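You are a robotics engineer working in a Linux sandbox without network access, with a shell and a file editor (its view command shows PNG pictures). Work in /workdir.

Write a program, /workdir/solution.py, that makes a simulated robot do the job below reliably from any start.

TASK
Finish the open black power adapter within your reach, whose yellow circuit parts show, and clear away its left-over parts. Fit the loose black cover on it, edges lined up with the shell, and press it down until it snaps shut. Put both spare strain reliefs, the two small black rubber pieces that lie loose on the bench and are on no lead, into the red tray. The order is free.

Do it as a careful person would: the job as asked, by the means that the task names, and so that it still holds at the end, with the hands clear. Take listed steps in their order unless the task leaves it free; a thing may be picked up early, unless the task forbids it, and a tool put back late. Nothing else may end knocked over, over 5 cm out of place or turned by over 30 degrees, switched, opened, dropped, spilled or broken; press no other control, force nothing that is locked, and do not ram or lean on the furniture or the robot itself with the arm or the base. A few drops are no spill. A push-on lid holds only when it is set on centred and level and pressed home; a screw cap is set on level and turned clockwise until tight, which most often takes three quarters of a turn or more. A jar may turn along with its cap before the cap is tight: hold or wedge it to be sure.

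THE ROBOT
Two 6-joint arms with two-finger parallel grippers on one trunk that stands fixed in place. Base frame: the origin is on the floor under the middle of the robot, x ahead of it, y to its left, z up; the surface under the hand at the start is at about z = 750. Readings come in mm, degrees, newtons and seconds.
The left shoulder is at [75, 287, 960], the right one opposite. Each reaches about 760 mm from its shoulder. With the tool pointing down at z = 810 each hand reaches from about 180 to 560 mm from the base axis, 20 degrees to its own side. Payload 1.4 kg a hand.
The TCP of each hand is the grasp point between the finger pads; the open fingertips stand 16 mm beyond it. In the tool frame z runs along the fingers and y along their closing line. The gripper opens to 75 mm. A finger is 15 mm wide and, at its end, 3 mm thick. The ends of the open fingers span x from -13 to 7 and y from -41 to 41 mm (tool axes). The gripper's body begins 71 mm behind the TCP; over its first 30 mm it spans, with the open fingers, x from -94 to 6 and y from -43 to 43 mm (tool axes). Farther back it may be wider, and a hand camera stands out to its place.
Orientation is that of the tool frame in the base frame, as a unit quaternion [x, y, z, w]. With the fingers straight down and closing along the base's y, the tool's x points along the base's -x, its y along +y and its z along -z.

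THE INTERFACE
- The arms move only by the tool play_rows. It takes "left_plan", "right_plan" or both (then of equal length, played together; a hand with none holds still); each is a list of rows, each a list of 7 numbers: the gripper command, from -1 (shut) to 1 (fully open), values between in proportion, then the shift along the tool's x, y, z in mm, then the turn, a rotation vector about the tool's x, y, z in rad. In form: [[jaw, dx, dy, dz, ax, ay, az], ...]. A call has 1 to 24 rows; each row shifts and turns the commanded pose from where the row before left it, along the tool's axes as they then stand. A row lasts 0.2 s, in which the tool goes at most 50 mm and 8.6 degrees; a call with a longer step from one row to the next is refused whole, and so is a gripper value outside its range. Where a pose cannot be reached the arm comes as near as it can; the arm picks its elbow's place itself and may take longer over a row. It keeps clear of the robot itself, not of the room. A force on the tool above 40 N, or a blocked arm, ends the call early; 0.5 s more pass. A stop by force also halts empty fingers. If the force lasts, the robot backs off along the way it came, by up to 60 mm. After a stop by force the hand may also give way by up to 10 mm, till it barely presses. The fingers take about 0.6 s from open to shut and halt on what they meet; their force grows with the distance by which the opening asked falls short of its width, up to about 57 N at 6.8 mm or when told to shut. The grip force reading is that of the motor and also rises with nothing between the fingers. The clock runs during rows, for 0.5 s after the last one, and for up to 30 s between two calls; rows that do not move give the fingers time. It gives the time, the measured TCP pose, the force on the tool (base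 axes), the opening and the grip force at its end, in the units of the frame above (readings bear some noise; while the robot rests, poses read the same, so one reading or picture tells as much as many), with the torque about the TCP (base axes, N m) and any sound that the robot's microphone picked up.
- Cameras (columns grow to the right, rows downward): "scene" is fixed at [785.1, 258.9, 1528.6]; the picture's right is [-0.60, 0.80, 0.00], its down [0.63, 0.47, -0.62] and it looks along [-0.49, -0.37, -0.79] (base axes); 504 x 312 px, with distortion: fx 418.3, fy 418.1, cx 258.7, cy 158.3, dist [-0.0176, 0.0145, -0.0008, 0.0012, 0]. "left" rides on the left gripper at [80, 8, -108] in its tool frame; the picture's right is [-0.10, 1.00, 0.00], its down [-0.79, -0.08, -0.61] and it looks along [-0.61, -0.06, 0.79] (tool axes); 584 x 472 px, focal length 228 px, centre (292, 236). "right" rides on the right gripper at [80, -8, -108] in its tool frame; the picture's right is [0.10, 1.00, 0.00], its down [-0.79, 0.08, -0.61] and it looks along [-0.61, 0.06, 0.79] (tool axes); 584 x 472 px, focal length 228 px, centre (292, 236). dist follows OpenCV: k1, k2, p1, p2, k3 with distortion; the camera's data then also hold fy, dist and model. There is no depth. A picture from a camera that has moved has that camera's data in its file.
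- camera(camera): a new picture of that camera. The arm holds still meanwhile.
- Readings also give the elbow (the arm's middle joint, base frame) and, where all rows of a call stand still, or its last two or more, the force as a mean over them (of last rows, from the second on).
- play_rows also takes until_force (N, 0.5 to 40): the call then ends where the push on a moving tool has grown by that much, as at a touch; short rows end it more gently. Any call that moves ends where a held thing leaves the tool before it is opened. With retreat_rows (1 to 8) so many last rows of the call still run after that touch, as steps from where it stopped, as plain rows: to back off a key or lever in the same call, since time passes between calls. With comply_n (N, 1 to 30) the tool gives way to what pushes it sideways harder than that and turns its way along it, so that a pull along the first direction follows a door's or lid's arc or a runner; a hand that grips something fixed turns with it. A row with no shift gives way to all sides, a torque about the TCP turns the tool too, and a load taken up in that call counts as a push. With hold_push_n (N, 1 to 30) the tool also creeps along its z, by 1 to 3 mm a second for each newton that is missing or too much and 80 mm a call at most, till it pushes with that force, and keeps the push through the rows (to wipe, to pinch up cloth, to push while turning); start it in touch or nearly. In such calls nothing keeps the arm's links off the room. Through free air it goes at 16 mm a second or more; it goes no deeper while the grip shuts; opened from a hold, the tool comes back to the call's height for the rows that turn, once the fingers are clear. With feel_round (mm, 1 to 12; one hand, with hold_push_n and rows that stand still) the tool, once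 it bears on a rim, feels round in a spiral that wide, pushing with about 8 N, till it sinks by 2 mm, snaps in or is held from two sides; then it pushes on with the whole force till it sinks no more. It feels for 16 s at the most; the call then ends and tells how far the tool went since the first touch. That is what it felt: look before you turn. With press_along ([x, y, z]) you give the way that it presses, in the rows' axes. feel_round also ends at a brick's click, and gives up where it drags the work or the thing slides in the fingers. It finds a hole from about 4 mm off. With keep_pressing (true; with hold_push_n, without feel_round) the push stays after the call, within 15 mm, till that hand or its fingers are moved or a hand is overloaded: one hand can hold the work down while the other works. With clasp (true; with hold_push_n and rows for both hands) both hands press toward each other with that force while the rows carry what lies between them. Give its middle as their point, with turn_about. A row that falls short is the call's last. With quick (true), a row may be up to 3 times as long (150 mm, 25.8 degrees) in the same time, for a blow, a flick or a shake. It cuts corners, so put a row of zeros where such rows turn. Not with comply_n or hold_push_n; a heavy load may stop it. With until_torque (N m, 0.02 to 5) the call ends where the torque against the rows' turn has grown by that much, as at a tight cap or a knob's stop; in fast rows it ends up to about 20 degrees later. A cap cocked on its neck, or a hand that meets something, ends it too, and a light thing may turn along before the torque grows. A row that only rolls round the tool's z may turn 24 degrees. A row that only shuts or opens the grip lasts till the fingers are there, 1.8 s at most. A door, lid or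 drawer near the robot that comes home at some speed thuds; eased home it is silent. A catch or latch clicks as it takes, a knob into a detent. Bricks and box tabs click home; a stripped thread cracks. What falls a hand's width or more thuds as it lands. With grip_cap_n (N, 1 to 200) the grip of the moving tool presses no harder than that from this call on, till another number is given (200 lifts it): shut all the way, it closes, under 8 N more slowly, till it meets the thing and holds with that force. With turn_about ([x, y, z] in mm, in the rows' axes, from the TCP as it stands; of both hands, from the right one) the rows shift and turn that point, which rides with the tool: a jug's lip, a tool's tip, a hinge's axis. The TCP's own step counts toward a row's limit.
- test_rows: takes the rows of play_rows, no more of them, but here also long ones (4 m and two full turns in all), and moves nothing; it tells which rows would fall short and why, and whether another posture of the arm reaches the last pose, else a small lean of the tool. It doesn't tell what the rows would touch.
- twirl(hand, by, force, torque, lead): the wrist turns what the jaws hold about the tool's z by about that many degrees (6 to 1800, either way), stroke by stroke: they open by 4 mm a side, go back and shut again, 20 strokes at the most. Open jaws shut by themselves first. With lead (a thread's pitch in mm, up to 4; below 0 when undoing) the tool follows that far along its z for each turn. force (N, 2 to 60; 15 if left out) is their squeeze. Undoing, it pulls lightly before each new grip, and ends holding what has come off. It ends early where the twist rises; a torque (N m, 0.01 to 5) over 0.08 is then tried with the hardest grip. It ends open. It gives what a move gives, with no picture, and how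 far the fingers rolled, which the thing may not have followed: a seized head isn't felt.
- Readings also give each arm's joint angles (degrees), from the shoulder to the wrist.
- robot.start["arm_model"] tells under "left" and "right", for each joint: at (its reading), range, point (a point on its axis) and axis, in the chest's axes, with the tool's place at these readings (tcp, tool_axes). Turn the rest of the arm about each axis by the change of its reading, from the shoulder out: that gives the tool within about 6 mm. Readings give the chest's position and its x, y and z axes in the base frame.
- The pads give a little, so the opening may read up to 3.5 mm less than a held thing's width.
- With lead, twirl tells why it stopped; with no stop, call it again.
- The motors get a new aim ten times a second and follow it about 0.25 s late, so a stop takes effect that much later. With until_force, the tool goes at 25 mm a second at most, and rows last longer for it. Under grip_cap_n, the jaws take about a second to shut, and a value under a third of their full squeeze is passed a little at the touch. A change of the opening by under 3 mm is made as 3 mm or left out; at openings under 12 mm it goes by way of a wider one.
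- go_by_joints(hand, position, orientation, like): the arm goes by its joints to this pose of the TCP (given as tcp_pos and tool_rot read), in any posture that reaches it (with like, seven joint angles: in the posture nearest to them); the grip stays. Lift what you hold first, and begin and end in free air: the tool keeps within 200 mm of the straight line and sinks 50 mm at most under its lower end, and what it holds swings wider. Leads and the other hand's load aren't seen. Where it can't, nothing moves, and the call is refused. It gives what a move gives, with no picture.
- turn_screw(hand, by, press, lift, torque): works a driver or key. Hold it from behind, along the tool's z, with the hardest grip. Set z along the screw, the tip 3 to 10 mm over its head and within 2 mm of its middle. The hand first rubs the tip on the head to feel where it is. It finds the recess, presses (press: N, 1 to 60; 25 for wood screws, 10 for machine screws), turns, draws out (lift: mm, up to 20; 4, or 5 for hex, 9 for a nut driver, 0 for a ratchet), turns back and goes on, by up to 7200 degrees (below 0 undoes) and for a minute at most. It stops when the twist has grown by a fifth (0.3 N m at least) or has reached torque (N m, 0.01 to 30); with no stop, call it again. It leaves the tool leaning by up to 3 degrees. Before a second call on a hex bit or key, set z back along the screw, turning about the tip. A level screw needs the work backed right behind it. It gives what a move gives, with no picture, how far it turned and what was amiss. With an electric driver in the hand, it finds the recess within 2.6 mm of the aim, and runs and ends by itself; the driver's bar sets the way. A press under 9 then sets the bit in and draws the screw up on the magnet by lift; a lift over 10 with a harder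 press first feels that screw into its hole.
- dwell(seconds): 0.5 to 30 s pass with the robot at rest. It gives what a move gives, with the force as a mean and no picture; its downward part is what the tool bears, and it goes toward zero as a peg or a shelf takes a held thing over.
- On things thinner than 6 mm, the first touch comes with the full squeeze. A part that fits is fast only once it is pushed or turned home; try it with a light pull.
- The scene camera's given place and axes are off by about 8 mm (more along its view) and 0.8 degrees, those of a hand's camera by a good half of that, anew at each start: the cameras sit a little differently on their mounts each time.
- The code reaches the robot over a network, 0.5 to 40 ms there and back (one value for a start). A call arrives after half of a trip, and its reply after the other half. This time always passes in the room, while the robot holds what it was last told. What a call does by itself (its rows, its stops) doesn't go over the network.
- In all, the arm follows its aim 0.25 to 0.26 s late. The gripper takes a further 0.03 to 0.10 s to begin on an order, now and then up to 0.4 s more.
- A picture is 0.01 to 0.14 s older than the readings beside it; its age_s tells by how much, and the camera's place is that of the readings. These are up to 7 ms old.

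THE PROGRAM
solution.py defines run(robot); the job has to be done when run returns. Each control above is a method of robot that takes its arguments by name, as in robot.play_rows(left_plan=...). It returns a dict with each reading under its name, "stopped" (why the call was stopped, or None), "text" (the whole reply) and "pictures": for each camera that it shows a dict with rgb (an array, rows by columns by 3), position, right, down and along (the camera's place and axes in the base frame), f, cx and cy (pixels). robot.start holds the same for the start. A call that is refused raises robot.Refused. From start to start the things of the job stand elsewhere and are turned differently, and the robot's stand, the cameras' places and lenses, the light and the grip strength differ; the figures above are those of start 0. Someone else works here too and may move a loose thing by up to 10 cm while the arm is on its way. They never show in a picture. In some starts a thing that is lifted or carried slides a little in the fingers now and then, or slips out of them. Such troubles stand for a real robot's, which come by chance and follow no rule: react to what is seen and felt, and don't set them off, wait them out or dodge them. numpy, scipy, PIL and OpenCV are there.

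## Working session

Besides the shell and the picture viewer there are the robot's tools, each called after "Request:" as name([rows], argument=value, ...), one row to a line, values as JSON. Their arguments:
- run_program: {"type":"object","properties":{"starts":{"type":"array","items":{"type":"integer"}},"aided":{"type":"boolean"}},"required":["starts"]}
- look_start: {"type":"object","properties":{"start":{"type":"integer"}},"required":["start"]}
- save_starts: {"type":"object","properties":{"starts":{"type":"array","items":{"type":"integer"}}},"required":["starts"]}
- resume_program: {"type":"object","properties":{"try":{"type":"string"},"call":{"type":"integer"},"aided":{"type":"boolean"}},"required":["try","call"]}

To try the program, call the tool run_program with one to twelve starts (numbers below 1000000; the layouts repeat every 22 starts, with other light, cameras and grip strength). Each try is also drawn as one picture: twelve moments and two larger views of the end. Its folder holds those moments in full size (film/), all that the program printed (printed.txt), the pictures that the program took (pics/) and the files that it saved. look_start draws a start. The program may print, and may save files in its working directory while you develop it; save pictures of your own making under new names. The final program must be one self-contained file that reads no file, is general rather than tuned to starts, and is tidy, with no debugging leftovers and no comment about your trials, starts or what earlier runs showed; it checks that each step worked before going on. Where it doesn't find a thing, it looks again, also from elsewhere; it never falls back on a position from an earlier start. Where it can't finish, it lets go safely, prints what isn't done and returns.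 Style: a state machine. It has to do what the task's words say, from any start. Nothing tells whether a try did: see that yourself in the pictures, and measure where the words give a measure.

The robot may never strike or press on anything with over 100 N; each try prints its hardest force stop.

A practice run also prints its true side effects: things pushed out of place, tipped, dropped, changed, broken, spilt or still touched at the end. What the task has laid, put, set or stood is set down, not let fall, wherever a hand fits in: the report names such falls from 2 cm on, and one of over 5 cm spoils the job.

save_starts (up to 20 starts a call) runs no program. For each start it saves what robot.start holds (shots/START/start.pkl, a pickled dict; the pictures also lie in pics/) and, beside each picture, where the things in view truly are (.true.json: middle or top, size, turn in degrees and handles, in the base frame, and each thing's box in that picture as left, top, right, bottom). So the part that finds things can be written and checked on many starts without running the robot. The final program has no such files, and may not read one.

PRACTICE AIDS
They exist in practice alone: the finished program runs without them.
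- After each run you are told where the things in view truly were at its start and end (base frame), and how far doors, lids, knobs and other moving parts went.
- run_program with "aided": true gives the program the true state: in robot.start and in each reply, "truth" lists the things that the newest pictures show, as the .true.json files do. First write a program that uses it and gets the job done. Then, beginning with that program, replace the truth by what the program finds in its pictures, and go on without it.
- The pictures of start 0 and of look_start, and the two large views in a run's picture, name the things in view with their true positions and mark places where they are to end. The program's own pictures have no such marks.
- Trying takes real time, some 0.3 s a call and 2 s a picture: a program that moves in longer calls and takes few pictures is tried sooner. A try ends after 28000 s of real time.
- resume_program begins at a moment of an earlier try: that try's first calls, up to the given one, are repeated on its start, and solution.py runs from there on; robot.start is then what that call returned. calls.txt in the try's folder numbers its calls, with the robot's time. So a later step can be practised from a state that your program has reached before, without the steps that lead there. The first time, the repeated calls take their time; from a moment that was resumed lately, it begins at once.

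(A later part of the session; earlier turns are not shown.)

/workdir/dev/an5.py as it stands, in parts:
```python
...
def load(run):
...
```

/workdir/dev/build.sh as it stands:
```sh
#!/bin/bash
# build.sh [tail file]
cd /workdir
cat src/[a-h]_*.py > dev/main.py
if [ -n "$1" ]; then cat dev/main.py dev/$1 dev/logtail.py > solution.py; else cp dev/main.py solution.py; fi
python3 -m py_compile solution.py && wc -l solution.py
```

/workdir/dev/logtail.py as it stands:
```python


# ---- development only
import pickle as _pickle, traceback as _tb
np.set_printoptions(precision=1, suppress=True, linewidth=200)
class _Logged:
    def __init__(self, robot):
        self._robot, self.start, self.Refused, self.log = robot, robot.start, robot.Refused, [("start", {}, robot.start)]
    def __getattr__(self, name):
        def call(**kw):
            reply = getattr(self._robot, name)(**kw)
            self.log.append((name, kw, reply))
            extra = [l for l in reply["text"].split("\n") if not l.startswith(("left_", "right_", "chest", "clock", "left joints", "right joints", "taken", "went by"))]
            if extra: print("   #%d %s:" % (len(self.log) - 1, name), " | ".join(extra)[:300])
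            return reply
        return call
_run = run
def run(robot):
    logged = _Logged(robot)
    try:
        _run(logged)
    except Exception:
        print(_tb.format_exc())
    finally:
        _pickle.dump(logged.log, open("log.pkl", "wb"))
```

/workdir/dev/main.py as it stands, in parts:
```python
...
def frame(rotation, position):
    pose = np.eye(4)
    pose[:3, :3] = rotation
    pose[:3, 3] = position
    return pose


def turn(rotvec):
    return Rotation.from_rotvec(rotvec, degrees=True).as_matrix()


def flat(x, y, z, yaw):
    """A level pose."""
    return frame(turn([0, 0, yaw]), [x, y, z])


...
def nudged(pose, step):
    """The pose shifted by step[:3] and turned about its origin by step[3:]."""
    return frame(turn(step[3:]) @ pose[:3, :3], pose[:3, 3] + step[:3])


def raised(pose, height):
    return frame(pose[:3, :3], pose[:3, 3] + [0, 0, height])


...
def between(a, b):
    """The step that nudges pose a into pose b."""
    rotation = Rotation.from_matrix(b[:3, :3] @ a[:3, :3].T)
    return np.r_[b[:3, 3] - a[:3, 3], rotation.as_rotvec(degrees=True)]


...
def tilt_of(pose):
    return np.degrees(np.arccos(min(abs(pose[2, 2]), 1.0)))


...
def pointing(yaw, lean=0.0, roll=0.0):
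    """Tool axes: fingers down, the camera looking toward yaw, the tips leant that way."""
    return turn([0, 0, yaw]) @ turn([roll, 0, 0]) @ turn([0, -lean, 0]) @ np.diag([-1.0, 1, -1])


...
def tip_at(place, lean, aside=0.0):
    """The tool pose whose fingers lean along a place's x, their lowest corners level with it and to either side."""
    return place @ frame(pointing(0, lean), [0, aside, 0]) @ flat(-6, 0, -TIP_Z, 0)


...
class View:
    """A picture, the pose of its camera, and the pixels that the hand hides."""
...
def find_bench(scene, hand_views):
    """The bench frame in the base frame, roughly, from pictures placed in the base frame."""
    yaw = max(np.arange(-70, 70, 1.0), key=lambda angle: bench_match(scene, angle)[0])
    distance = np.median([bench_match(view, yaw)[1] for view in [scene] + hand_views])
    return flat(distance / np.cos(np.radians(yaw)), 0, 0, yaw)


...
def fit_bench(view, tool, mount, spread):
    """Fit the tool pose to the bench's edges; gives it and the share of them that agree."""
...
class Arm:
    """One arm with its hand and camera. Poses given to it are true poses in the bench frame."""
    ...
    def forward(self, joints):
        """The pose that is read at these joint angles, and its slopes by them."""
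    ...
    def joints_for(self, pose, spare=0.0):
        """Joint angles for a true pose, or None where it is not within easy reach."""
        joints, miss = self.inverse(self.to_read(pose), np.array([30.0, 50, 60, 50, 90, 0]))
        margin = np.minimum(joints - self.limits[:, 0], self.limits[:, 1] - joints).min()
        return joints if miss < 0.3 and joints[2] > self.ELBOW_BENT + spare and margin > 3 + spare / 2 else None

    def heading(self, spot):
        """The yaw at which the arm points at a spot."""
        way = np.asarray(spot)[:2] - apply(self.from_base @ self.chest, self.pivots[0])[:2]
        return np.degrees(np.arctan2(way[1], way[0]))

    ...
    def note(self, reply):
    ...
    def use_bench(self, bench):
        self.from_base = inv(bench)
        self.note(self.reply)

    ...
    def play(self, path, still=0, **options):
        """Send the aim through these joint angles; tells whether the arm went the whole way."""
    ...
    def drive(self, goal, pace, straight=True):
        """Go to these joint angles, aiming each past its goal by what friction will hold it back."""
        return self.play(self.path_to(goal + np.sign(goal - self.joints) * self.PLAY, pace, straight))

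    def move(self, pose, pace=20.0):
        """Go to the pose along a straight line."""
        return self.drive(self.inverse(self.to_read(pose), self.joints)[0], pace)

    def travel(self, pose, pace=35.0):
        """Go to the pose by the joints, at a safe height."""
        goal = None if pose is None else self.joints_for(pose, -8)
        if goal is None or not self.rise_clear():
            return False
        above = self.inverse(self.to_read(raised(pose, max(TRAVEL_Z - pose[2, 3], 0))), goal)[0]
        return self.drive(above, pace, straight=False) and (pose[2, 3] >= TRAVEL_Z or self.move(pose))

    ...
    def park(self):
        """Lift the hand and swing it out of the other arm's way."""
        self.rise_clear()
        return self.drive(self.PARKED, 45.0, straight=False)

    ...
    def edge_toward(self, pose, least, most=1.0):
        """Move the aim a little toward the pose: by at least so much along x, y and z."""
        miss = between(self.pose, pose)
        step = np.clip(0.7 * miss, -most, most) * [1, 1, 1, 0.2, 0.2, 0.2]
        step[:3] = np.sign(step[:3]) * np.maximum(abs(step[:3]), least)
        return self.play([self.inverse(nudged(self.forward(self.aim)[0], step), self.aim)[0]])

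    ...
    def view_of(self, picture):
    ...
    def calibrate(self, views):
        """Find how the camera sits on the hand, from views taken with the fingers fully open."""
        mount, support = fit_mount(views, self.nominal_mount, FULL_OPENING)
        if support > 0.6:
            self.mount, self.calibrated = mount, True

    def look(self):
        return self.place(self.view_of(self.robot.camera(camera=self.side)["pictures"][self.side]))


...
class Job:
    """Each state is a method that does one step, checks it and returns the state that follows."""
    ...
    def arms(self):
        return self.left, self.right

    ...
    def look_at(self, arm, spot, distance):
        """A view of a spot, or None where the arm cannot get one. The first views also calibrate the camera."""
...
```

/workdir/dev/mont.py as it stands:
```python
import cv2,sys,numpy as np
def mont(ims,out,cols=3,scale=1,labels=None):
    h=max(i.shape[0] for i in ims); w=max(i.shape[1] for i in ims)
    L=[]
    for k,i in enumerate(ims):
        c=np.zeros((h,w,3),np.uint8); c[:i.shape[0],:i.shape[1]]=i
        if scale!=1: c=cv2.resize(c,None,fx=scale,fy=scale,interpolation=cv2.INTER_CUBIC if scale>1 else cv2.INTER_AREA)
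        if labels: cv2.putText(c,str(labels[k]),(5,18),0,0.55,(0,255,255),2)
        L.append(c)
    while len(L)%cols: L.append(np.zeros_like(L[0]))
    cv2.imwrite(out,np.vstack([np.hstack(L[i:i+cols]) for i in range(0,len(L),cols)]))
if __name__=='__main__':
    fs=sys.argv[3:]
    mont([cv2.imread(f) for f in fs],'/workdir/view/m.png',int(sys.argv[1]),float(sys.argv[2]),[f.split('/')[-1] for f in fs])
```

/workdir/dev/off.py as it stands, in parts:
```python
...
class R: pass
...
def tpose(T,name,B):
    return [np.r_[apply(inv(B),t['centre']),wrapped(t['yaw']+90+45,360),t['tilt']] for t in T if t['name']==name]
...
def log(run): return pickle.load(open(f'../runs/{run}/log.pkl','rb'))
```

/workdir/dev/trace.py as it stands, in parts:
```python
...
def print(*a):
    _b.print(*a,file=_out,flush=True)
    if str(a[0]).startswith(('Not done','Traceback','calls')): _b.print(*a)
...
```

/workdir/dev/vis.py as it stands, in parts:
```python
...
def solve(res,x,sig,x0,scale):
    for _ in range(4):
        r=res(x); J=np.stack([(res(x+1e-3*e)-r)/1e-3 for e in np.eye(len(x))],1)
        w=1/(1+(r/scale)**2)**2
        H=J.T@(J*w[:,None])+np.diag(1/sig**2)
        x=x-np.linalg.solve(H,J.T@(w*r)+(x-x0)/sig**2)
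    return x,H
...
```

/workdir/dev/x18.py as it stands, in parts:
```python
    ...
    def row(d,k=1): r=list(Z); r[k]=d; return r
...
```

Request:
run_program(starts=[0], aided=true)

```text
start 0: the program ran to its end; ended at 155 s after 51 calls; force stops 0; side effects: none; picture: runs/038_start0/film.png
truly, at the start (base frame, mm): closed power adapter middle [489.0, 14.0, 772.0], turned -133.0 degrees; spare strain relief middle [321.0, 74.0, 754.0], turned -130.0 degrees; red reject tray middle [573.0, -148.0, 775.0], turned -135.0 degrees; spare strain relief middle [376.0, -85.0, 760.0], turned 163.0 degrees; white rag middle [220.0, -131.0, 762.0], its own corners [[306.0, -111.0, 760.0], [252.0, -137.0, 753.0], [191.0, -226.0, 758.0], [138.0, -41.0, 742.0]], 49% lying open; strain relief middle [435.0, 41.0, 773.0], turned -133.0 degrees; output lead middle [420.0, 99.0, 756.0]; white rag middle [366.0, -364.0, 764.0], its own corners [[446.0, -328.0, 755.0], [387.0, -353.0, 751.0], [265.0, -423.0, 753.0], [365.0, -242.0, 751.0]], 40% lying open; coiled lead middle [471.0, 180.0, 755.0], turned 47.0 degrees; plug lead middle [496.0, 226.0, 752.0]; adapter cover middle [559.0, 78.0, 765.0], turned -135.0 degrees; barrel plug middle [547.0, 260.0, 755.0], turned -135.0 degrees
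truly, at the end (base frame, mm): closed power adapter middle [489.0, 14.0, 772.0], turned -133.0 degrees; spare strain relief middle [321.0, 74.0, 754.0], turned -130.0 degrees; red reject tray middle [573.0, -148.0, 775.0], turned -135.0 degrees; spare strain relief middle [376.0, -85.0, 760.0], turned 163.0 degrees; strain relief middle [435.0, 41.0, 773.0], turned -133.0 degrees; adapter cover middle [559.0, 78.0, 765.0], turned -135.0 degrees; output lead middle [420.0, 99.0, 756.0]; coiled lead middle [471.0, 180.0, 755.0], turned 47.0 degrees; white rag middle [366.0, -364.0, 764.0], its own corners [[446.0, -328.0, 755.0], [387.0, -353.0, 751.0], [265.0, -423.0, 753.0], [365.0, -242.0, 751.0]], 40% lying open; plug lead middle [496.0, 226.0, 752.0]; barrel plug middle [547.0, 260.0, 755.0], turned -135.0 degrees; white rag middle [220.0, -131.0, 762.0], its own corners [[306.0, -111.0, 760.0], [252.0, -137.0, 753.0], [191.0, -226.0, 758.0], [138.0, -41.0, 742.0]], 49% lying open; aluminium profile middle [707.0, -240.0, 770.0], turned -133.0 degrees
71.73532819747925
61.62550973892212
12.922758340835571
9.0746591091156
0.03x24 [-3.7, -3.5, -3.9, -3.3, -3.5, -3.4, -2.8, -2.2, -2.1, -2.7, -2.3, -1.2] [0.0, 0.1, 0.2, 0.3, 0.4, 0.5, 0.6, 0.6, 0.7, 0.7, 0.8, 0.8]
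0.015x24 [-2.1, -0.7, -1.4, -1.0, -2.0, -0.5, -1.3, -0.9, -1.0, -0.5, 0.0, -1.6] [0.0, 0.1, 0.1, 0.1, 0.1, 0.1, 0.1, 0.1, 0.1, 0.1, 0.3, 0.3]
0.04x2 [-0.6, -1.2, -0.6, -1.0, -0.7, -1.2, -1.6, -0.9, -1.1, -0.3, 0.2, -1.1] [0.0, 0.0, 0.0, 0.0, 0.0, 0.0, 0.0, 0.0, 0.0, 0.0, 0.0, 0.0]
0.07x1 [-1.4, 1.9, 5.4, 3.1, 5.9, 0.1, -2.1, -1.9, -3.8, -3.5, -3.1, -2.2] [0.0, -0.1, -1.0, -1.1, -2.4, -2.8, -2.7, -2.7, -2.6, -2.6, -2.5, -2.5]
```

```bash
cd /workdir/dev; cat > x19.py <<'E'

import pickle,time
S=np.array([0.2,1.15,0.6,0.55,0.25,0.4])
SL=np.array([.45,.45,1.5,.8,.8,.6])
def wanted(a,pose,cost):
    J=a.forward(a.joints)[1]/SL[:,None]; m=between(a.pose,pose)/SL
    return np.linalg.solve(J.T@J+np.diag(np.square(cost)),J.T@m)
COST=np.array([1,4,1,1,1,1.])
def p0(a,pose):
    off=abs(between(a.pose,pose))>SL; a.edge_toward(pose,off[:3]*[0.5,0.4,1])
def pA(a,pose,pre=0.,gain=.7,most=.3):
    dq=wanted(a,pose,COST); lag=a.aim-a.joints; s=np.sign(dq); need=abs(dq)>0.2*S*[1,1,.6,.6,1,1]
    lag=np.where(need,s*np.maximum(lag*s,pre*S)+np.clip(gain*dq,-most*S,most*S),0.5*lag)
    a.play([a.joints+lag])
def pC(a,pose): pA(a,pose,.5)
def pB(a,pose,b=.7):
    dq=wanted(a,pose,COST); need=abs(dq)>0.2*S*[1,1,.6,.6,1,1]
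    a.play([a.joints+np.where(need,np.sign(dq)*b*S+dq,0)])
def run(robot):
    job=Job(robot); a=job.left; job.right.park(); rng=np.random.default_rng(1)
    home=np.array([33.,54,58,47,88,-9]) if robot.start['left_tcp_pos'][0]==261.5 else np.array([33.,48,68,40,88,-9])
    home[1]-=6; a.drive(home,30,False); H=a.forward(home)[0]; H=nudged(H,a.error); res={}
    for trial in range(6):
        pose=nudged(H,np.r_[rng.normal(0,1.5,3),rng.normal(0,.3,3)])
        for f in (p0,pA,pC,pB):
            a.move(raised(H,30),20); a.move(raised(pose,5),10); low=9
            for n in range(21):
                m=between(pose,a.pose); low=min(low,m[2])
                if np.all(abs(m)<SL): break
                if n<20: f(a,pose)
            a.play([],still=2)
            res.setdefault(f.__name__,[]).append((n,int(round(low)),round(float(abs(between(pose,a.pose)-m)[:3].max()),1)))
    for k,v in res.items(): print(k,v)
E
./build.sh x19.py
```

```text
1466 solution.py
```

Request:
run_program(starts=[0,1], aided=true)

```text
start 0: the program ran to its end; ended at 271 s after 331 calls; force stops 0; side effects: none; picture: runs/039_start0/film.png
truly, at the start (base frame, mm): closed power adapter middle [489.0, 14.0, 772.0], turned -133.0 degrees; spare strain relief middle [321.0, 74.0, 754.0], turned -130.0 degrees; red reject tray middle [573.0, -148.0, 775.0], turned -135.0 degrees; spare strain relief middle [376.0, -85.0, 760.0], turned 163.0 degrees; white rag middle [220.0, -131.0, 762.0], its own corners [[306.0, -111.0, 760.0], [252.0, -137.0, 753.0], [191.0, -226.0, 758.0], [138.0, -41.0, 742.0]], 49% lying open; strain relief middle [435.0, 41.0, 773.0], turned -133.0 degrees; output lead middle [420.0, 99.0, 756.0]; white rag middle [366.0, -364.0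, 764.0], its own corners [[446.0, -328.0, 755.0], [387.0, -353.0, 751.0], [265.0, -423.0, 753.0], [365.0, -242.0, 751.0]], 40% lying open; coiled lead middle [471.0, 180.0, 755.0], turned 47.0 degrees; plug lead middle [496.0, 226.0, 752.0]; adapter cover middle [559.0, 78.0, 765.0], turned -135.0 degrees; barrel plug middle [547.0, 260.0, 755.0], turned -135.0 degrees
truly, at the end (base frame, mm): closed power adapter middle [489.0, 14.0, 772.0], turned -133.0 degrees; spare strain relief middle [321.0, 74.0, 754.0], turned -130.0 degrees; red reject tray middle [573.0, -148.0, 775.0], turned -135.0 degrees; spare strain relief middle [376.0, -85.0, 760.0], turned 163.0 degrees; strain relief middle [435.0, 41.0, 773.0], turned -133.0 degrees; adapter cover middle [559.0, 78.0, 765.0], turned -135.0 degrees; output lead middle [420.0, 99.0, 756.0]; white rag middle [366.0, -364.0, 764.0], its own corners [[446.0, -328.0, 755.0], [387.0, -353.0, 751.0], [265.0, -423.0, 753.0], [365.0, -242.0, 751.0]], 40% lying open; coiled lead middle [471.0, 180.0, 755.0], turned 47.0 degrees; plug lead middle [496.0, 226.0, 752.0]; barrel plug middle [547.0, 260.0, 755.0], turned -135.0 degrees; white rag middle [220.0, -131.0, 762.0], its own corners [[306.0, -111.0, 760.0], [252.0, -137.0, 753.0], [191.0, -226.0, 758.0], [138.0, -41.0, 742.0]], 49% lying open; aluminium profile middle [707.0, -240.0, 770.0], turned -133.0 degrees; yellow earth lead middle [959.0, -38.0, 880.0]
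p0 [(5, -4, 0.1), (13, -7, 0.0), (14, -1, 0.0), (11, -1, 0.1), (20, -2, 0.0), (16, -5, 1.0)]
pA [(18, -5, 0.1), (3, 0, 0.2), (5, -1, 0.1), (7, -2, 0.1), (5, -4, 0.2), (13, -2, 0.3)]
pC [(0, 0, 0.2), (15, -6, 0.1), (15, -3, 0.1), (20, -4, 0.0), (9, -2, 0.1), (8, -5, 0.0)]
pB [(1, 0, 0.1), (12, -5, 0.3), (7, -3, 0.0), (20, -5, 0.1), (7, -3, 0.1), (13, -4, 0.2)]

start 1: the program ran to its end; ended at 186 s after 216 calls; force stops 0; side effects: none; picture: runs/039_start1/film.png
truly, at the start (base frame, mm): closed power adapter middle [524.0, -22.0, 772.0], turned -133.0 degrees; spare strain relief middle [417.0, -7.0, 754.0], turned -98.0 degrees; red reject tray middle [634.0, -153.0, 775.0], turned 42.0 degrees; spare strain relief middle [453.0, -84.0, 760.0], turned 22.0 degrees; white rag middle [256.0, -166.0, 762.0], its own corners [[341.0, -146.0, 760.0], [287.0, -172.0, 753.0], [226.0, -262.0, 758.0], [174.0, -76.0, 742.0]], 49% lying open; output lead middle [455.0, 64.0, 756.0]; strain relief middle [471.0, 6.0, 773.0], turned -133.0 degrees; coiled lead middle [506.0, 144.0, 755.0], turned 47.0 degrees; plug lead middle [531.0, 190.0, 752.0]; white rag middle [401.0, -399.0, 764.0], its own corners [[482.0, -363.0, 755.0], [422.0, -388.0, 751.0], [301.0, -458.0, 753.0], [400.0, -277.0, 751.0]], 40% lying open; adapter cover middle [594.0, 43.0, 765.0], turned -135.0 degrees; barrel plug middle [583.0, 224.0, 755.0], turned -135.0 degrees
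truly, at the end (base frame, mm): closed power adapter middle [524.0, -22.0, 772.0], turned -133.0 degrees; spare strain relief middle [417.0, -7.0, 754.0], turned -98.0 degrees; red reject tray middle [634.0, -153.0, 775.0], turned 42.0 degrees; spare strain relief middle [453.0, -84.0, 760.0], turned 22.0 degrees; strain relief middle [471.0, 6.0, 773.0], turned -133.0 degrees; adapter cover middle [594.0, 43.0, 765.0], turned -135.0 degrees; output lead middle [455.0, 64.0, 756.0]; coiled lead middle [506.0, 144.0, 755.0], turned 47.0 degrees; white rag middle [401.0, -399.0, 764.0], its own corners [[482.0, -363.0, 755.0], [422.0, -388.0, 751.0], [301.0, -458.0, 753.0], [400.0, -277.0, 751.0]], 40% lying open; plug lead middle [531.0, 190.0, 752.0]; barrel plug middle [583.0, 224.0, 755.0], turned -135.0 degrees; white rag middle [256.0, -166.0, 762.0], its own corners [[341.0, -146.0, 760.0], [287.0, -172.0, 753.0], [226.0, -262.0, 758.0], [174.0, -76.0, 742.0]], 49% lying open; aluminium profile middle [743.0, -276.0, 770.0], turned -133.0 degrees
p0 [(4, 1, 1.4), (6, 1, 0.1), (6, 0, 0.1), (2, -1, 0.2), (15, -3, 1.0), (20, -6, 0.0)]
pA [(0, 1, 0.6), (5, 1, 0.1), (8, -1, 0.1), (11, -1, 0.1), (9, -3, 0.1), (7, -1, 0.3)]
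pC [(4, -2, 0.1), (0, 1, 0.7), (9, -1, 0.3), (3, -1, 0.1), (2, -1, 0.2), (3, 0, 0.1)]
pB [(2, 1, 0.1), (2, 0, 0.6), (3, 0, 0.1), (1, -1, 0.1), (7, -3, 0.1), (13, -2, 0.2)]
```

```bash
cd /workdir/dev; cat > t37.py <<'E'
from off import *
S=pickle.load(open('starts.pkl','rb'))
for s in range(22):
    B,T,W=S[s]; r=R(); r.start=pickle.load(open(f'../shots/{s}/start.pkl','rb')); out=[]
    for side,name,z in (('left','closed power adapter',756+26),('right','red reject tray',753),('left','red reject tray',753)):
        a=Arm(r,side); a.use_bench(B); t=tpose(T,name,B)[0]
        place=flat(t[0]-7*(z>760),t[1],z,0 if z>760 else a.heading(t)); row=[]
        for lean in (10,20,30,40):
            q=a.joints_for(tip_at(place,lean),-10); row.append(0 if q is None else int(q[2]))
        out.append(row)
    print(s,*out)
E
python3 t37.py
```

```text
0 [42, 69, 87, 102] [0, 58, 80, 95] [0, 0, 0, 0]
1 [0, 38, 67, 86] [0, 0, 51, 74] [0, 0, 0, 0]
2 [42, 69, 87, 102] [0, 0, 0, 44] [0, 0, 0, 0]
3 [42, 69, 88, 102] [38, 68, 87, 102] [0, 0, 0, 0]
4 [71, 89, 104, 116] [0, 55, 77, 93] [0, 0, 0, 50]
5 [42, 69, 87, 102] [58, 79, 96, 110] [0, 0, 0, 0]
6 [64, 83, 99, 112] [0, 0, 61, 81] [0, 0, 0, 46]
7 [0, 45, 71, 89] [0, 55, 77, 93] [0, 0, 0, 0]
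8 [71, 89, 104, 116] [0, 42, 70, 87] [0, 0, 0, 55]
9 [0, 20, 61, 81] [20, 62, 83, 98] [0, 0, 0, 0]
10 [42, 69, 87, 102] [56, 78, 95, 109] [0, 0, 0, 0]
11 [64, 83, 98, 111] [0, 41, 69, 87] [0, 0, 0, 49]
12 [71, 89, 104, 117] [0, 60, 81, 97] [0, 0, 0, 42]
13 [0, 20, 61, 81] [0, 0, 28, 63] [0, 0, 0, 0]
14 [0, 45, 71, 89] [0, 0, 29, 63] [0, 0, 0, 0]
15 [28, 63, 82, 97] [0, 56, 78, 94] [0, 0, 0, 0]
16 [71, 89, 104, 116] [42, 70, 88, 103] [0, 0, 0, 53]
17 [28, 63, 82, 98] [0, 50, 74, 91] [0, 0, 0, 0]
18 [42, 69, 88, 102] [0, 49, 73, 90] [0, 0, 0, 0]
19 [64, 83, 99, 112] [0, 46, 72, 89] [0, 0, 0, 56]
20 [71, 89, 104, 117] [40, 69, 88, 102] [0, 0, 0, 43]
21 [27, 63, 82, 97] [66, 86, 101, 114] [0, 0, 0, 0]
```

```bash
cd /workdir/dev; cat > t38.py <<'E'
from off import *
for run in ('032_start12','032_start15','032_start7','034_start0'):
    L=log(run); r=R(); r.start=L[0][2]; arms=[Arm(r,h) for h in ('left','right')]; pics=r.start['pictures']
    B=find_bench(View(pics['scene']),[a.view_of(pics[a.side]) for a in arms]); a=arms[1]; a.use_bench(B); W=[a.place(a.view_of(pics['right']))]; print(run,a.error); prev=a.joints
    for i,(n,k,rep) in enumerate(L[1:],1):
        if n!='camera':
            if 'right_plan' in k and np.abs(np.array(k['right_plan'])[:,1:]).sum()>0: prev=a.joints
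            a.note(rep)
        elif k['camera']=='right':
            v=a.view_of(rep['pictures']['right']); d=between(a.read_pose@a.nominal_mount,v.pose); a.place(v); W.append(v)
            if len(W)==4: a.calibrate(W)
            if len(W)>13: break
            h=turn([0,0,a.heading(a.pose[:3,3])]); 
            print(i,np.int32(a.joints[:4]),np.int32(np.sign(a.joints-prev)[:4]),'lean %d'%tilt_of(a.pose),'err',a.error[[0,2]],a.error[3:]@h,'moved %.1f'%abs(d[:3]).max(),v.placed and round(fit_bench(v,a.pose,a.mount,np.array([3,0,3,1,1,1.]))[1],2))
E
OMP_NUM_THREADS=1 python3 t38.py
```

```text
032_start12 [ 3.6  0.   1.  -1.7 -0.9 -0.8]
3 [ 48  -2 125  54] [ 1 -1  1 -1] lean 0 err [ 4.7 -0.6] [-1.6  2.2 -1.2] moved 0.2 0.8
5 [47 25 92 60] [-1  1 -1  1] lean 0 err [ 2.9 -0.3] [-1.5  2.  -0.7] moved 0.5 0.81
7 [46 53 45 75] [-1  1 -1  1] lean 3 err [ 2.  -1.2] [-1.3  2.1 -0.6] moved 0.2 0.83
9 [46 53 47 56] [-1  1  1 -1] lean 19 err [ 0.9 -3.5] [-1.1  2.3 -0.8] moved 0.5 0.79
12 [39 49 62 66] [ 1  1  1 -1] lean 0 err [ 2.9 -0.6] [-1.3  2.1 -0.9] moved 0.6 0.77
14 [39 52 69 56] [ 1  1  1 -1] lean 0 err [ 5.1 -0.8] [-1.3  2.2 -0.9] moved 0.2 0.81
18 [46 50 59 68] [-1  1  1 -1] lean 0 err [ 3.1 -1.2] [-1.2  2.4 -0.8] moved 0.3 0.81
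20 [45 52 66 58] [-1  1  1 -1] lean 0 err [ 3.4 -1.1] [-1.4  2.2 -0.8] moved 0.2 0.89
23 [20 57 39 70] [-1  1 -1  1] lean 11 err [-1.1  0.2] [-1.1  1.8 -0.9] moved 0.2 0.67
032_start15 [-9.1  0.  -8.4  1.  -1.3  0.9]
3 [ 36   8 112  59] [ 1 -1  1 -1] lean 0 err [-10.1  -8.7] [-1.5 -1.5  0.8] moved 0.3 0.82
5 [38 38 71 72] [ 1  1 -1  1] lean 0 err [-10.3 -10.1] [-1.7 -1.2  0.9] moved 0.3 0.77
7 [40 54 42 72] [ 1  1 -1  1] lean 12 err [-10.6  -9.5] [-1.8 -1.   0.6] moved 0.3 0.81
9 [40 55 44 52] [ 1  1  1 -1] lean 27 err [-11.8   0. ] [-2.1 -0.9  0.4] moved 0.4 0.79
12 [30 56 48 76] [ 1 -1  1 -1] lean 0 err [-11.7  -0.8] [-1.6 -1.   1. ] moved 0.2 0.85
14 [31 59 56 65] [ 1  1  1 -1] lean 0 err [-9.7  0.1] [-1.5 -1.1  0.9] moved 0.1 0.86
18 [29 53 53 66] [-1  1  1 -1] lean 7 err [-13.1   0.6] [-1.7 -1.1  1. ] moved 0.2 0.82
20 [28 65 42 69] [-1  1 -1  1] lean 3 err [-12.5   0.4] [-1.6 -1.1  1. ] moved 0.5 0.84
23 [16 51 50 63] [-1 -1  1 -1] lean 15 err [-13.9  -0.1] [-1.5 -1.2  0.8] moved 0.7 0.64
032_start7 [-6.6  0.  -3.4  1.1 -0.5  5.2]
3 [28 23 95 62] [ 1  1  1 -1] lean 0 err [-6.  -3.3] [-0.  -0.9  4.9] moved 0.3 0.77
5 [32 48 54 74] [ 1  1 -1  1] lean 3 err [-5.3 -3.9] [-0.3 -0.7  5.1] moved 0.4 0.73
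7 [36 55 42 62] [ 1  1 -1 -1] lean 19 err [-5.7 -2.4] [-1.7 -0.5  5. ] moved 0.2 0.87
10 [37 58 46 39] [-1 -1  1 -1] lean 35 err [-5.  -0.9] [-3.5 -0.1  4.5] moved 0.4 0.94
13 [47 54 51 64] [-1  1  1 -1] lean 9 err [-6.3 -2.4] [-1.6 -0.5  5.3] moved 0.3 0.77
15 [48 60 51 59] [ 1  1  1 -1] lean 7 err [-3.1 -2.4] [-1.3 -0.4  5. ] moved 0.5 0.71
19 [10 27 97 55] [ 1  1  1 -1] lean 1 err [-2.8  0.8] [ 0.2 -1.2  5. ] moved 0.2 1.0
21 [ 11  33 102  45] [ 1  1  1 -1] lean 0 err [-2.8  0.7] [ 0.4 -1.1  5. ] moved 0.2 0.98
24 [12 54 45 66] [ 1  1 -1  1] lean 15 err [-4.8 -0.6] [-0.9 -0.5  5. ] moved 0.1 0.7
034_start0 [ 3.9  0.   5.2 -3.4  2.1  2.2]
4 [40 35 77 62] [ 1  1 -1 -1] lean 1 err [11.4  3.1] [1.1 4.7 2.3] moved 0.4 0.69
6 [42 59 34 73] [ 1  1 -1  1] lean 5 err [ 15.7 -10.6] [0.8 6.9 2.5] moved 0.6 0.75
8 [ 40   3 116  52] [-1 -1  1 -1] lean 2 err [8.6 1.9] [1.  5.2 2.5] moved 0.4 0.75
10 [16 54 44 68] [-1  1 -1  1] lean 8 err [-0.6 -2.7] [0.6 4.5 2.5] moved 0.3 0.66
11 [16 54 44 68] [-1  1 -1  1] lean 8 err [ 0.1 -3.4] [0.9 4.3 2.5] moved 1.0 0.65
14 [16 66 32 67] [-1 -1  1 -1] lean 8 err [ 0.1 -3.4] [0.9 4.3 2.5] moved 0.5 False
17 [17 55 42 66] [ 1 -1  1 -1] lean 12 err [ 5.8 -2. ] [1.7 2.7 2.5] moved 0.5 0.67
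20 [17 70 26 71] [ 1 -1  1  1] lean 8 err [ 5.8 -2. ] [1.7 2.7 2.5] moved 1.2 False
47 [17 70 26 70] [ 1  1 -1  1] lean 10 err [ 5.8 -2. ] [1.7 2.7 2.5] moved 0.2 False
49 [17 72 29 69] [-1  1  1 -1] lean 5 err [ 5.8 -2. ] [1.7 2.7 2.5] moved 0.4 False
52 [17 72 28 71] [-1  1  1  1] lean 4 err [ 5.8 -2. ] [1.7 2.7 2.5] moved 0.6 False
54 [17 71 35 66] [-1 -1  1 -1] lean 3 err [ 5.8 -2. ] [1.7 2.7 2.5] moved 0.4 False
```

```bash
cd /workdir/dev; cat > x20.py <<'E'

def run(robot):
    job=Job(robot); a=job.right; job.left.park()
    for spot in ((-60,-130),(-60,-200),(-60,-260)): job.look_at(a,spot,140)
    def show(tag):
        v=a.look(); h=turn([0,0,a.heading(a.pose[:3,3])])
        print(tag,np.int32(a.joints[:4]),'lean %d'%tilt_of(a.pose),a.error[[0,2]],a.error[3:]@h,v.placed and round(fit_bench(v,a.pose,a.mount,np.array([3,0,3,1,1,1.]))[1],2))
    for lean in (0,12,25):
        spot=np.array([-40,-130,860.]); V=frame(pointing(a.heading(spot),lean),spot); a.travel(V); q=a.joints_for(V)
        for j,d in ((3,12),(3,-12),(2,-10),(2,6)):
            a.drive(q+np.eye(6)[j]*d,30,False); a.drive(q,30,False); show('from j%d %+d'%(j,d))
        a.note(robot.dwell(seconds=2)); show('dwelt')
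E
./build.sh x20.py
```

```text
1445 solution.py
```

Request:
run_program(starts=[0], aided=true)

```text
start 0: the program ran to its end; ended at 49 s after 52 calls; force stops 0; side effects: none; picture: runs/040_start0/film.png
truly, at the start (base frame, mm): closed power adapter middle [489.0, 14.0, 772.0], turned -133.0 degrees; spare strain relief middle [321.0, 74.0, 754.0], turned -130.0 degrees; red reject tray middle [573.0, -148.0, 775.0], turned -135.0 degrees; spare strain relief middle [376.0, -85.0, 760.0], turned 163.0 degrees; white rag middle [220.0, -131.0, 762.0], its own corners [[306.0, -111.0, 760.0], [252.0, -137.0, 753.0], [191.0, -226.0, 758.0], [138.0, -41.0, 742.0]], 49% lying open; strain relief middle [435.0, 41.0, 773.0], turned -133.0 degrees; output lead middle [420.0, 99.0, 756.0]; white rag middle [366.0, -364.0, 764.0], its own corners [[446.0, -328.0, 755.0], [387.0, -353.0, 751.0], [265.0, -423.0, 753.0], [365.0, -242.0, 751.0]], 40% lying open; coiled lead middle [471.0, 180.0, 755.0], turned 47.0 degrees; plug lead middle [496.0, 226.0, 752.0]; adapter cover middle [559.0, 78.0, 765.0], turned -135.0 degrees; barrel plug middle [547.0, 260.0, 755.0], turned -135.0 degrees
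truly, at the end (base frame, mm): closed power adapter middle [489.0, 14.0, 772.0], turned -133.0 degrees; spare strain relief middle [321.0, 74.0, 754.0], turned -130.0 degrees; red reject tray middle [573.0, -148.0, 775.0], turned -135.0 degrees; spare strain relief middle [376.0, -85.0, 760.0], turned 163.0 degrees; strain relief middle [435.0, 41.0, 773.0], turned -133.0 degrees; white rag middle [220.0, -131.0, 762.0], its own corners [[306.0, -111.0, 760.0], [252.0, -137.0, 753.0], [191.0, -226.0, 758.0], [138.0, -41.0, 742.0]], 49% lying open; output lead middle [420.0, 99.0, 756.0]; adapter cover middle [559.0, 78.0, 765.0], turned -135.0 degrees; plug lead middle [496.0, 226.0, 752.0]; coiled lead middle [471.0, 180.0, 755.0], turned 47.0 degrees; white rag middle [366.0, -364.0, 764.0], its own corners [[446.0, -328.0, 755.0], [387.0, -353.0, 751.0], [265.0, -423.0, 753.0], [365.0, -242.0, 751.0]], 40% lying open; desk fan middle [449.0, 649.0, 879.0], turned 130.0 degrees; desk fan vanes middle [488.0, 681.0, 932.0], turned to -0.0 degrees (shut 0.0, open 180.0); aluminium profile middle [707.0, -240.0, 770.0], turned -133.0 degrees
truly, parts that move: desk fan vanes turns from 0 (shut) to 180 (open) degrees: -0 at the start, -0 to -0 on the way, -0 at the end; desk fan speed dial turns from 0 (shut) to 120 (open) degrees: 0 at the start, 0 to 0 on the way, 0 at the end
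from j3 +12 [38 36 83 54] lean 0 [ 8.9 -1.3] [1.2 4.9 2.5] 0.81
from j3 -12 [38 37 82 55] lean 1 [ 9.9 -1.8] [1.4 4.9 2.3] 0.83
from j2 -10 [38 36 83 55] lean 0 [11.1 -0.8] [1.2 4.9 2.2] 0.82
from j2 +6 [38 36 83 55] lean 0 [ 9.7 -0.9] [1.3 4.9 2.4] 0.83
dwelt [38 36 83 55] lean 0 [ 9.5 -1. ] [1.3 4.9 2.4] 0.82
from j3 +12 [38 25 99 38] lean 12 [10.1 -6. ] [0.5 5.  2.6] 0.72
from j3 -12 [ 38  25 100  37] lean 11 [ 8.9 -5.4] [0.5 5.  2.7] 0.71
from j2 -10 [38 25 99 37] lean 11 [ 9. -6.] [0.4 5.  2.7] 0.72
from j2 +6 [ 38  25 100  37] lean 11 [ 8.9 -6. ] [0.5 5.  2.7] 0.71
dwelt [ 38  25 100  37] lean 11 [ 8.8 -6. ] [0.5 5.  2.7] 0.71
from j3 +12 [ 39  15 116  18] lean 25 [  9.3 -10.7] [-0.4  4.9  2.8] 0.74
from j3 -12 [ 38  15 115  18] lean 25 [  9. -10.] [-0.6  4.7  2.8] 0.75
from j2 -10 [ 39  15 116  17] lean 25 [ 10.8 -10.3] [-0.6  4.8  2.6] 0.75
from j2 +6 [ 38  15 115  18] lean 25 [  8.3 -10.9] [-0.5  4.8  2.9] 0.75
dwelt [ 38  15 115  18] lean 25 [  8.4 -11. ] [-0.5  4.8  2.9] 0.75
```

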